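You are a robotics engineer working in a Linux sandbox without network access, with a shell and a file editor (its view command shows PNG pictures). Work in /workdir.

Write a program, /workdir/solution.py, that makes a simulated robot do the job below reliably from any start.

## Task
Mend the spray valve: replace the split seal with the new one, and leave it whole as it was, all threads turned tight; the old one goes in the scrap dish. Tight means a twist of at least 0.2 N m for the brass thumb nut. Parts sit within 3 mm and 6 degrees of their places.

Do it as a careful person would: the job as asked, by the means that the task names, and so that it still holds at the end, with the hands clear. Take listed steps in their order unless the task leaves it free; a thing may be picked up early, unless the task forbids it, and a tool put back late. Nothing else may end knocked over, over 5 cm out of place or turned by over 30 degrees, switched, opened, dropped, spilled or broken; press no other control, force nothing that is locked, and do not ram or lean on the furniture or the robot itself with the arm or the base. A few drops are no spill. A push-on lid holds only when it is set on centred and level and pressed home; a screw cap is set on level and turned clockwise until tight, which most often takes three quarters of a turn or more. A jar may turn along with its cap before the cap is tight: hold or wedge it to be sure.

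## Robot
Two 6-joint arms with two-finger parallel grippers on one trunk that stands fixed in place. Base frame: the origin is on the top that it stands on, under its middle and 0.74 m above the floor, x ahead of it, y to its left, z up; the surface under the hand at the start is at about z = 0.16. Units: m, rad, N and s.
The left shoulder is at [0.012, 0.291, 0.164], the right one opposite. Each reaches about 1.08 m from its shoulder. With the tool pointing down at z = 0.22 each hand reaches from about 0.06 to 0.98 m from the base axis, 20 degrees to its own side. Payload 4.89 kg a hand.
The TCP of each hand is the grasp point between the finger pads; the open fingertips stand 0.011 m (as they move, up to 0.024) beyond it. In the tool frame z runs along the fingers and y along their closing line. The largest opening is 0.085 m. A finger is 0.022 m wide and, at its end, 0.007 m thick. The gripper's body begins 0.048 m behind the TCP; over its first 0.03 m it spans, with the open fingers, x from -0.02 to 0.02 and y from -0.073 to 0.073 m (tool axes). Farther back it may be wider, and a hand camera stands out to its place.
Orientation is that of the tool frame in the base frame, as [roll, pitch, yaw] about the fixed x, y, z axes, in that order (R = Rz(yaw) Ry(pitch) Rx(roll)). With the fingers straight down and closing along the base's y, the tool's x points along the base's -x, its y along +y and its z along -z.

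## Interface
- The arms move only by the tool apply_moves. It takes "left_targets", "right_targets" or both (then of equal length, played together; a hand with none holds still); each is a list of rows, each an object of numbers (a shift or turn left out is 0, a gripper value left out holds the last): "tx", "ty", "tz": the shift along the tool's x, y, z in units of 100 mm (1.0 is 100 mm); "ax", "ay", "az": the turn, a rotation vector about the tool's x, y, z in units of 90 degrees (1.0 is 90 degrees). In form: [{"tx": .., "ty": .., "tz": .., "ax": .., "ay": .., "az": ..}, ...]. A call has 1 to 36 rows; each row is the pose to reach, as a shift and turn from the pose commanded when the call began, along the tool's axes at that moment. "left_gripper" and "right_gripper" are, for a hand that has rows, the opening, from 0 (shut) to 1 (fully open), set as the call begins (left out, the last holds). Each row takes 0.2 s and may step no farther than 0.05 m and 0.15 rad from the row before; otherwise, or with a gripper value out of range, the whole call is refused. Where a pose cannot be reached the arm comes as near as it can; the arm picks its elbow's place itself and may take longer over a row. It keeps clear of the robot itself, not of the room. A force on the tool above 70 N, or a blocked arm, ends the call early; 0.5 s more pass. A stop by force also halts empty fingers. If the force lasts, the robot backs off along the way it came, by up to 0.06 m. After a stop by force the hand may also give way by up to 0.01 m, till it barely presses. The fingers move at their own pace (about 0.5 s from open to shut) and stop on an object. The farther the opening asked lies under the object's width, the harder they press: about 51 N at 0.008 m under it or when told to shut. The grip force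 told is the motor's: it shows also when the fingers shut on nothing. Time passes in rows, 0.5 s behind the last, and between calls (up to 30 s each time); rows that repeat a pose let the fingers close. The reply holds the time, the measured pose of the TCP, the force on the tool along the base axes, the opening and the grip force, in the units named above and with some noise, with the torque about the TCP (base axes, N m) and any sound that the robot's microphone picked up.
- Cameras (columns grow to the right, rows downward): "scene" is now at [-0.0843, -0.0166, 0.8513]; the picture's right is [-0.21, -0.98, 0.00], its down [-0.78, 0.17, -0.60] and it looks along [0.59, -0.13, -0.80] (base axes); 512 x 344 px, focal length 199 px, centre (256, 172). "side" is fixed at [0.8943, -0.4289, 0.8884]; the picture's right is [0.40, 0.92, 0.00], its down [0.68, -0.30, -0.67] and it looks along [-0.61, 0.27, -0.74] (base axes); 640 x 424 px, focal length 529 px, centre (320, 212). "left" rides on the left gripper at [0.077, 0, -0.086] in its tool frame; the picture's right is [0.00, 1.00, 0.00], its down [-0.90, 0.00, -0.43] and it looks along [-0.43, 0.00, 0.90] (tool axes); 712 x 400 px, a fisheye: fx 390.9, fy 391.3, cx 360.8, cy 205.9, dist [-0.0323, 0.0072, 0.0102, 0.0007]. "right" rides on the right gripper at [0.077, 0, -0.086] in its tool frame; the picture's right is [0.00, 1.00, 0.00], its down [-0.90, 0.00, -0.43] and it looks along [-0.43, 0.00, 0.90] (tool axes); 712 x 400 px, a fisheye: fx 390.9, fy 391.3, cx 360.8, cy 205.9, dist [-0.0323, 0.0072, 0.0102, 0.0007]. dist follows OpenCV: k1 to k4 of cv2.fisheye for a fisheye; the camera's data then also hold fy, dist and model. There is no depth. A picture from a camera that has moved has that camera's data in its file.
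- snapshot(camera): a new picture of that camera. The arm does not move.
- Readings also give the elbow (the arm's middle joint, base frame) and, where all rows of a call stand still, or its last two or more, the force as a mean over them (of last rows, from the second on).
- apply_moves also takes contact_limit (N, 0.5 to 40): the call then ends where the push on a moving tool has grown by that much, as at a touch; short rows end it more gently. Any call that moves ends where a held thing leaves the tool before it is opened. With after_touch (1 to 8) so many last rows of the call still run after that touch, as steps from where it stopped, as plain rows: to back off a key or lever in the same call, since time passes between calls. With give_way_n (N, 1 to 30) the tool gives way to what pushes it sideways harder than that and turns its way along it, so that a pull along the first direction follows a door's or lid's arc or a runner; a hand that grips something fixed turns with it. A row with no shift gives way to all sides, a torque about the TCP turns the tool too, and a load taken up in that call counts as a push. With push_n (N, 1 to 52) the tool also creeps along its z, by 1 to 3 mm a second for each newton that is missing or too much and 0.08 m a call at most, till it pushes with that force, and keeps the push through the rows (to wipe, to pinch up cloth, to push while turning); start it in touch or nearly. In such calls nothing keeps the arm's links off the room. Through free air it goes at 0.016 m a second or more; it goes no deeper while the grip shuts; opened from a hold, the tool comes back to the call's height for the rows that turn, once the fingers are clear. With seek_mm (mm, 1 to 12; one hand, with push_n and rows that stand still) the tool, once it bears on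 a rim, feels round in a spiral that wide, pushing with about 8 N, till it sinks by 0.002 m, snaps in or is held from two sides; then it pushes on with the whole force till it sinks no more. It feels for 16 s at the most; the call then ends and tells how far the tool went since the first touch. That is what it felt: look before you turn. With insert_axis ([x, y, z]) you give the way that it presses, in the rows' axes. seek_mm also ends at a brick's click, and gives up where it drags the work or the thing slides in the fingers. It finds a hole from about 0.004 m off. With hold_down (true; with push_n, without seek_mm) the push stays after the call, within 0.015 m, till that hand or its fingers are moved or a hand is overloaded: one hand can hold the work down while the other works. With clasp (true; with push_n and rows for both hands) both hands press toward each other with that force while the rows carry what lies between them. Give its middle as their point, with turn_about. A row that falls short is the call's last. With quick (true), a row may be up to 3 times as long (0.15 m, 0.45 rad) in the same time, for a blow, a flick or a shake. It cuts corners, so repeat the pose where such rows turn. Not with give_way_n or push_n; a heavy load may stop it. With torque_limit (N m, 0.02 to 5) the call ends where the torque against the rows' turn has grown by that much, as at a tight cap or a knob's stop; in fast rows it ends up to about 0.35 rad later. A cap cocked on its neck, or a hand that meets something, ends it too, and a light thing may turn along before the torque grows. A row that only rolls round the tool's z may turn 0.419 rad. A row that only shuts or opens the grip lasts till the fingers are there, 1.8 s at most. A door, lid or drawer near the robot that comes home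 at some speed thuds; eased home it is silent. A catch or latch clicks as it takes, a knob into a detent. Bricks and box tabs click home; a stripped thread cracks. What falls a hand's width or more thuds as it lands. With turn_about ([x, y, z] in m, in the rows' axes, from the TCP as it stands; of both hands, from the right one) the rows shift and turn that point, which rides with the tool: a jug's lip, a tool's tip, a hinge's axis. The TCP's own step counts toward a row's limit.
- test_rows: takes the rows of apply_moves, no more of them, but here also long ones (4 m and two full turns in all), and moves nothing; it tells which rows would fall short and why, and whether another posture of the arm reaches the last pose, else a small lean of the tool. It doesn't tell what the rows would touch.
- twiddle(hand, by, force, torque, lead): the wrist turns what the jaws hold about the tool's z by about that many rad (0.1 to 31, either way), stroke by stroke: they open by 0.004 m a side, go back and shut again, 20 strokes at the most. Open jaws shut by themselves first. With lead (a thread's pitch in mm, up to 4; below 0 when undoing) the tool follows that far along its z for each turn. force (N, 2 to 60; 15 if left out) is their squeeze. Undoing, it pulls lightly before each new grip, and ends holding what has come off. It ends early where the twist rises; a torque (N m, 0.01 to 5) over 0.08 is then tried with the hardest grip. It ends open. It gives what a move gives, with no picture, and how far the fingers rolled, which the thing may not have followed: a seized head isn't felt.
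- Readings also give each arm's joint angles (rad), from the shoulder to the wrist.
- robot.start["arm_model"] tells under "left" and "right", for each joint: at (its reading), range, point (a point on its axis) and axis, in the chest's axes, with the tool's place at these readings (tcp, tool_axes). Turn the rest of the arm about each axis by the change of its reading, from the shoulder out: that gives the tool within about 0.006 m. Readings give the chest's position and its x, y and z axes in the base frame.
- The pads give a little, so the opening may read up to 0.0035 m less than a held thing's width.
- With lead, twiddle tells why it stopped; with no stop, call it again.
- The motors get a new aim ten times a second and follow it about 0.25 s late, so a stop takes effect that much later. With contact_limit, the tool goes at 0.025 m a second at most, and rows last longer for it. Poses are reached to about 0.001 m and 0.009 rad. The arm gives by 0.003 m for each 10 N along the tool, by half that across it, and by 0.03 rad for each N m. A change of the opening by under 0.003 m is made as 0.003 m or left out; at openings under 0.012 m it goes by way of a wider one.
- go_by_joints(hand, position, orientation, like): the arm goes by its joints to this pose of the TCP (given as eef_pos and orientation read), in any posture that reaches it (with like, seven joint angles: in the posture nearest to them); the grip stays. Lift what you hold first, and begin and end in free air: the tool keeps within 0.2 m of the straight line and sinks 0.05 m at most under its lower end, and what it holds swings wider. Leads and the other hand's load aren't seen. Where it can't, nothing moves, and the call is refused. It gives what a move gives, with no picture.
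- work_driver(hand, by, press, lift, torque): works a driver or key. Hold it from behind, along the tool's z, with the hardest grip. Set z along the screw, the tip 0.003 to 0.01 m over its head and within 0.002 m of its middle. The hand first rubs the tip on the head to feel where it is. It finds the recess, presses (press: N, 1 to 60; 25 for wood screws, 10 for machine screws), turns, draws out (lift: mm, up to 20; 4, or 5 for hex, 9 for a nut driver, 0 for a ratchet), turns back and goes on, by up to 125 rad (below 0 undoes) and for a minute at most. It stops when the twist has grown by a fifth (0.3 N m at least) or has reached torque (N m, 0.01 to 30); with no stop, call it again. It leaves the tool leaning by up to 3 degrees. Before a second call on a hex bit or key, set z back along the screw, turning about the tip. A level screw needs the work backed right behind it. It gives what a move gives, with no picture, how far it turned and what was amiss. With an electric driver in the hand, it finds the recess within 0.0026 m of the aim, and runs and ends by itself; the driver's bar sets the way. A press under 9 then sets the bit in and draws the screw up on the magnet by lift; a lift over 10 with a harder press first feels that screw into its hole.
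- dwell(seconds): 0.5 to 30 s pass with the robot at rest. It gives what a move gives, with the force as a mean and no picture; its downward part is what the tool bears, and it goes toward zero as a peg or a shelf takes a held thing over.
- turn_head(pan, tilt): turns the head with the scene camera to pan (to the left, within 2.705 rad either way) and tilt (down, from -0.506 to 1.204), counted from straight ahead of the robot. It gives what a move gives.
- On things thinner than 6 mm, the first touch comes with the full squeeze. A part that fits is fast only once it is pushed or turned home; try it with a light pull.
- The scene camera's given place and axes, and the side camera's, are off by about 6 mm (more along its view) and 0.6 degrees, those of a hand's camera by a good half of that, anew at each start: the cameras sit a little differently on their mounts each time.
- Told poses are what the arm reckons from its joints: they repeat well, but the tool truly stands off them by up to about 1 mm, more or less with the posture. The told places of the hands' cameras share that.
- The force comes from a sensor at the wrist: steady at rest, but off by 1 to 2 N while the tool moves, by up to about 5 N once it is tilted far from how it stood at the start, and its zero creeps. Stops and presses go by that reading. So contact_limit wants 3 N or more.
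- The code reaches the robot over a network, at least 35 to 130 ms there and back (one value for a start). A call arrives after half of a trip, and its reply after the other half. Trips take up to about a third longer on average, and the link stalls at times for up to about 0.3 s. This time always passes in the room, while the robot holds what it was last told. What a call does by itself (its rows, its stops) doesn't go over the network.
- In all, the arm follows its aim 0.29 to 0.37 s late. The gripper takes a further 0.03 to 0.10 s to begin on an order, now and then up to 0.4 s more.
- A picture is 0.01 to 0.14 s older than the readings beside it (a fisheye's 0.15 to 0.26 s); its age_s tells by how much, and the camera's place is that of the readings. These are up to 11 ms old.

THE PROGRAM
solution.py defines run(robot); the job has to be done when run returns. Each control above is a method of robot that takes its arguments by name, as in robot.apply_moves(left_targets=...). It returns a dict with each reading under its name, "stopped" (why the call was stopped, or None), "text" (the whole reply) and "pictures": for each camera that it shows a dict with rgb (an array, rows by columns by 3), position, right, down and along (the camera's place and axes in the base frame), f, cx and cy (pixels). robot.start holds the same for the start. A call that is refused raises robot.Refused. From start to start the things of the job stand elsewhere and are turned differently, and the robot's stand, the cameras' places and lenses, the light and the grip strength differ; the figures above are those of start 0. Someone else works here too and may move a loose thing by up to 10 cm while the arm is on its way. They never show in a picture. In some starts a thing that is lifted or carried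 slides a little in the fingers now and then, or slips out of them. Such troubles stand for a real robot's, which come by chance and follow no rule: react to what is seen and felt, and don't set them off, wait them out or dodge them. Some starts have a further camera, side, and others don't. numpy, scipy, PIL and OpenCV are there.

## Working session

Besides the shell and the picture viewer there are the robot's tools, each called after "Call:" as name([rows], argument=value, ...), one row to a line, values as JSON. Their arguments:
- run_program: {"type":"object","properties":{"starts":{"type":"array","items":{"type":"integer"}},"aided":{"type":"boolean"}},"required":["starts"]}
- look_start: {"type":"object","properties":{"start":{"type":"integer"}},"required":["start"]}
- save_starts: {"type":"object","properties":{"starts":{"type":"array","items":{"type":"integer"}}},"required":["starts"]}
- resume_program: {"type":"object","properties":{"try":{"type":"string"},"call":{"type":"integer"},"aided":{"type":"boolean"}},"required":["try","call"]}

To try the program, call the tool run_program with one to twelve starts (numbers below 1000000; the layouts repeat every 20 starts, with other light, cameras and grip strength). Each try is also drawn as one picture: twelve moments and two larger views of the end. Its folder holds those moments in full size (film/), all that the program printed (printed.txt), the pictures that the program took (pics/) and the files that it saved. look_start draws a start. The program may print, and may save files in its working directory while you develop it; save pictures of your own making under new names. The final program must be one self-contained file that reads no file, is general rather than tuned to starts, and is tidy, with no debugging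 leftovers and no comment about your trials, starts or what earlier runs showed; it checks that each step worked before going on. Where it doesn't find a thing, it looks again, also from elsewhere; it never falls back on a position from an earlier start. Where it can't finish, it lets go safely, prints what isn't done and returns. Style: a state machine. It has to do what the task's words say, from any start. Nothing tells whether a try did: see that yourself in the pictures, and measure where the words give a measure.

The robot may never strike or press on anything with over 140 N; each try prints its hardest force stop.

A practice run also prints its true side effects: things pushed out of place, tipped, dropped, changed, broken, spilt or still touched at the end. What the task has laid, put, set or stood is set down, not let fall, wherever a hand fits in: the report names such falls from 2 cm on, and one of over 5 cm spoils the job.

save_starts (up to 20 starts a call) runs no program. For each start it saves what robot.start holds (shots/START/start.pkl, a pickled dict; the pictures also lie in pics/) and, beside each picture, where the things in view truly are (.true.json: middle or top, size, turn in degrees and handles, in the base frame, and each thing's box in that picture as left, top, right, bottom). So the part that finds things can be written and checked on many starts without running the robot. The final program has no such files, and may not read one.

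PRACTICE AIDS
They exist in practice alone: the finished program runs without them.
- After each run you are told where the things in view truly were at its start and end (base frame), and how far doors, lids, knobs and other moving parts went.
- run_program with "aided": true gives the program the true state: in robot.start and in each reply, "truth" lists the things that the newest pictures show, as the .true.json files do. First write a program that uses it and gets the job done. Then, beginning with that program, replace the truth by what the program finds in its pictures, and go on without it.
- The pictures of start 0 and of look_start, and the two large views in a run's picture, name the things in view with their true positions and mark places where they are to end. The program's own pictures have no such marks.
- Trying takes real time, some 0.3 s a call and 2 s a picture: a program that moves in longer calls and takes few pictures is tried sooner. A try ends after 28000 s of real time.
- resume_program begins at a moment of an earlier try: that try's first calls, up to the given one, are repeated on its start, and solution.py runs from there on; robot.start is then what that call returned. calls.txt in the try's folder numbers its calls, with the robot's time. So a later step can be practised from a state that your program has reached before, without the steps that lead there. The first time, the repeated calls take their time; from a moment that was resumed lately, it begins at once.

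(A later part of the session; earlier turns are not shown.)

View /workdir/runs/028_start28019/film.png

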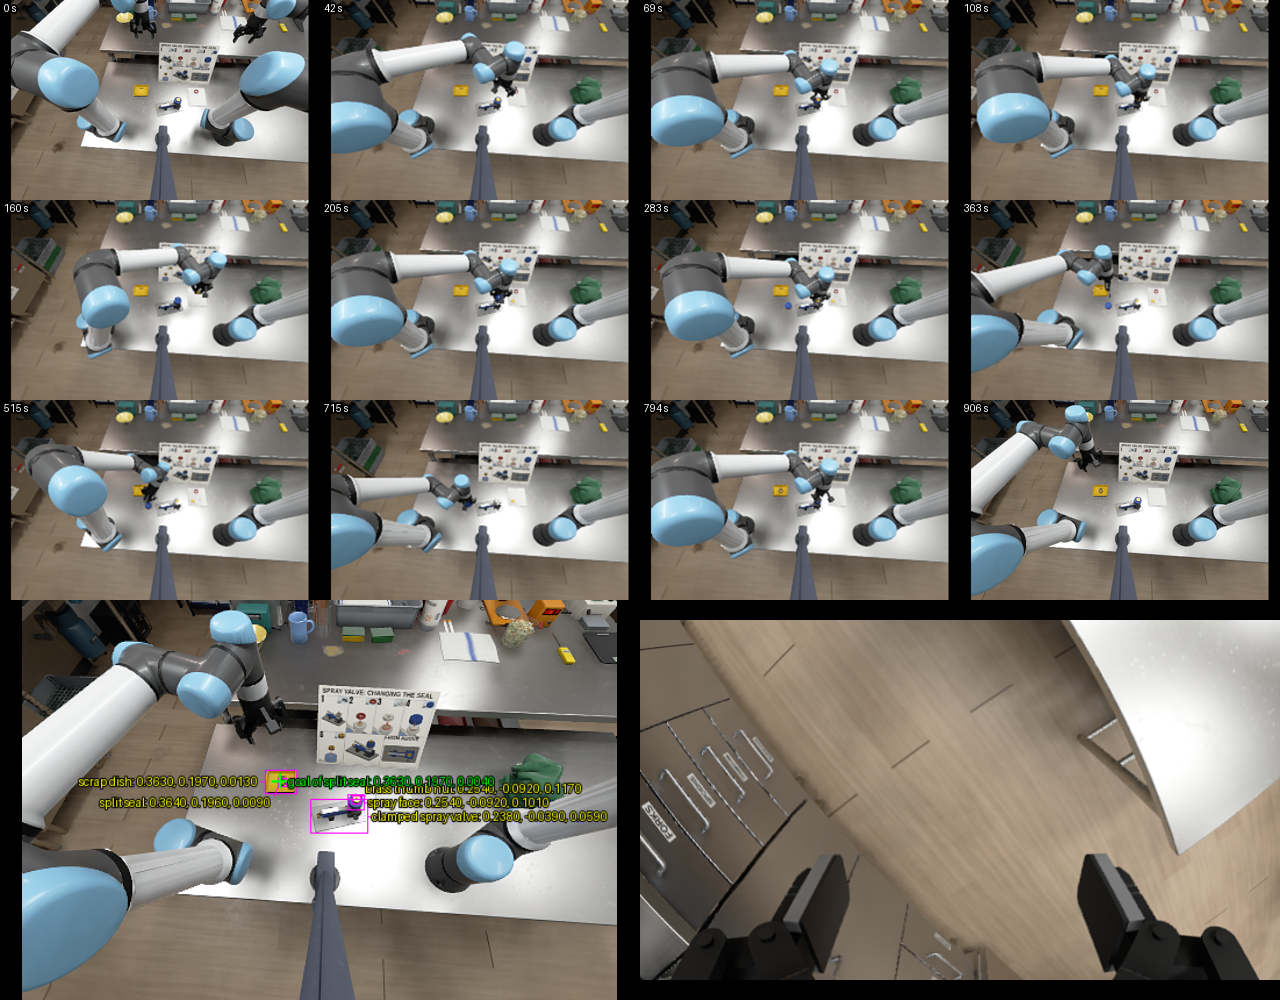

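```bash
cd /workdir && for d in runs/028_start*; do echo "=== $d"; cat $d/printed.txt | cut -c1-200 | head -50; done | head -300; ls runs/028_start28019
```

```text
=== runs/028_start20000
The nut is tightened to 0.36 N m.
The valve is mended and the split seal is in the dish.
=== runs/028_start21002
The nut is tightened to 0.38 N m.
The valve is mended and the split seal is in the dish.
=== runs/028_start22005
The nut is tightened to 0.40 N m.
The valve is mended and the split seal is in the dish.
=== runs/028_start23011
The nut is tightened to 0.37 N m.
The valve is mended and the split seal is in the dish.
=== runs/028_start24013
grasp (new seal): it has been moved
The nut is tightened to 0.40 N m.
The valve is mended and the split seal is in the dish.
=== runs/028_start25016
lay (thumb nut): stopped in row 6 (left hand): the held thing left the tool; the commanded pose is now the measured one
The nut is tightened to 0.43 N m.
The valve is mended and the split seal is in the dish.
=== runs/028_start26017
grasp (spray face): it has been moved
The nut is tightened to 0.36 N m.
The valve is mended and the split seal is in the dish.
=== runs/028_start27018
The nut is tightened to 0.38 N m.
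The valve is mended and the split seal is in the dish.
=== runs/028_start28019
lay (split seal): stopped in row 19 (left hand): the held thing left the tool; the commanded pose is now the measured one
grasp (split seal): something is in the way of the fingers
grasp (new seal): it has been moved
The nut is tightened to 0.39 N m.
The valve is mended and the split seal is in the dish.
=== runs/028_start29004
The nut is tightened to 0.42 N m.
The valve is mended and the split seal is in the dish.
=== runs/028_start30008
The nut is tightened to 0.38 N m.
The valve is mended and the split seal is in the dish.
=== runs/028_start31015
fit (new seal): it is no longer in the fingers
The nut is tightened to 0.41 N m.
The valve is mended and the split seal is in the dish.
calls.txt
film
film.png
pics
printed.txt
solution.py
```

```bash
cd /workdir && cmp solution.py runs/028_start28019/solution.py && echo same
```

```text
same
```

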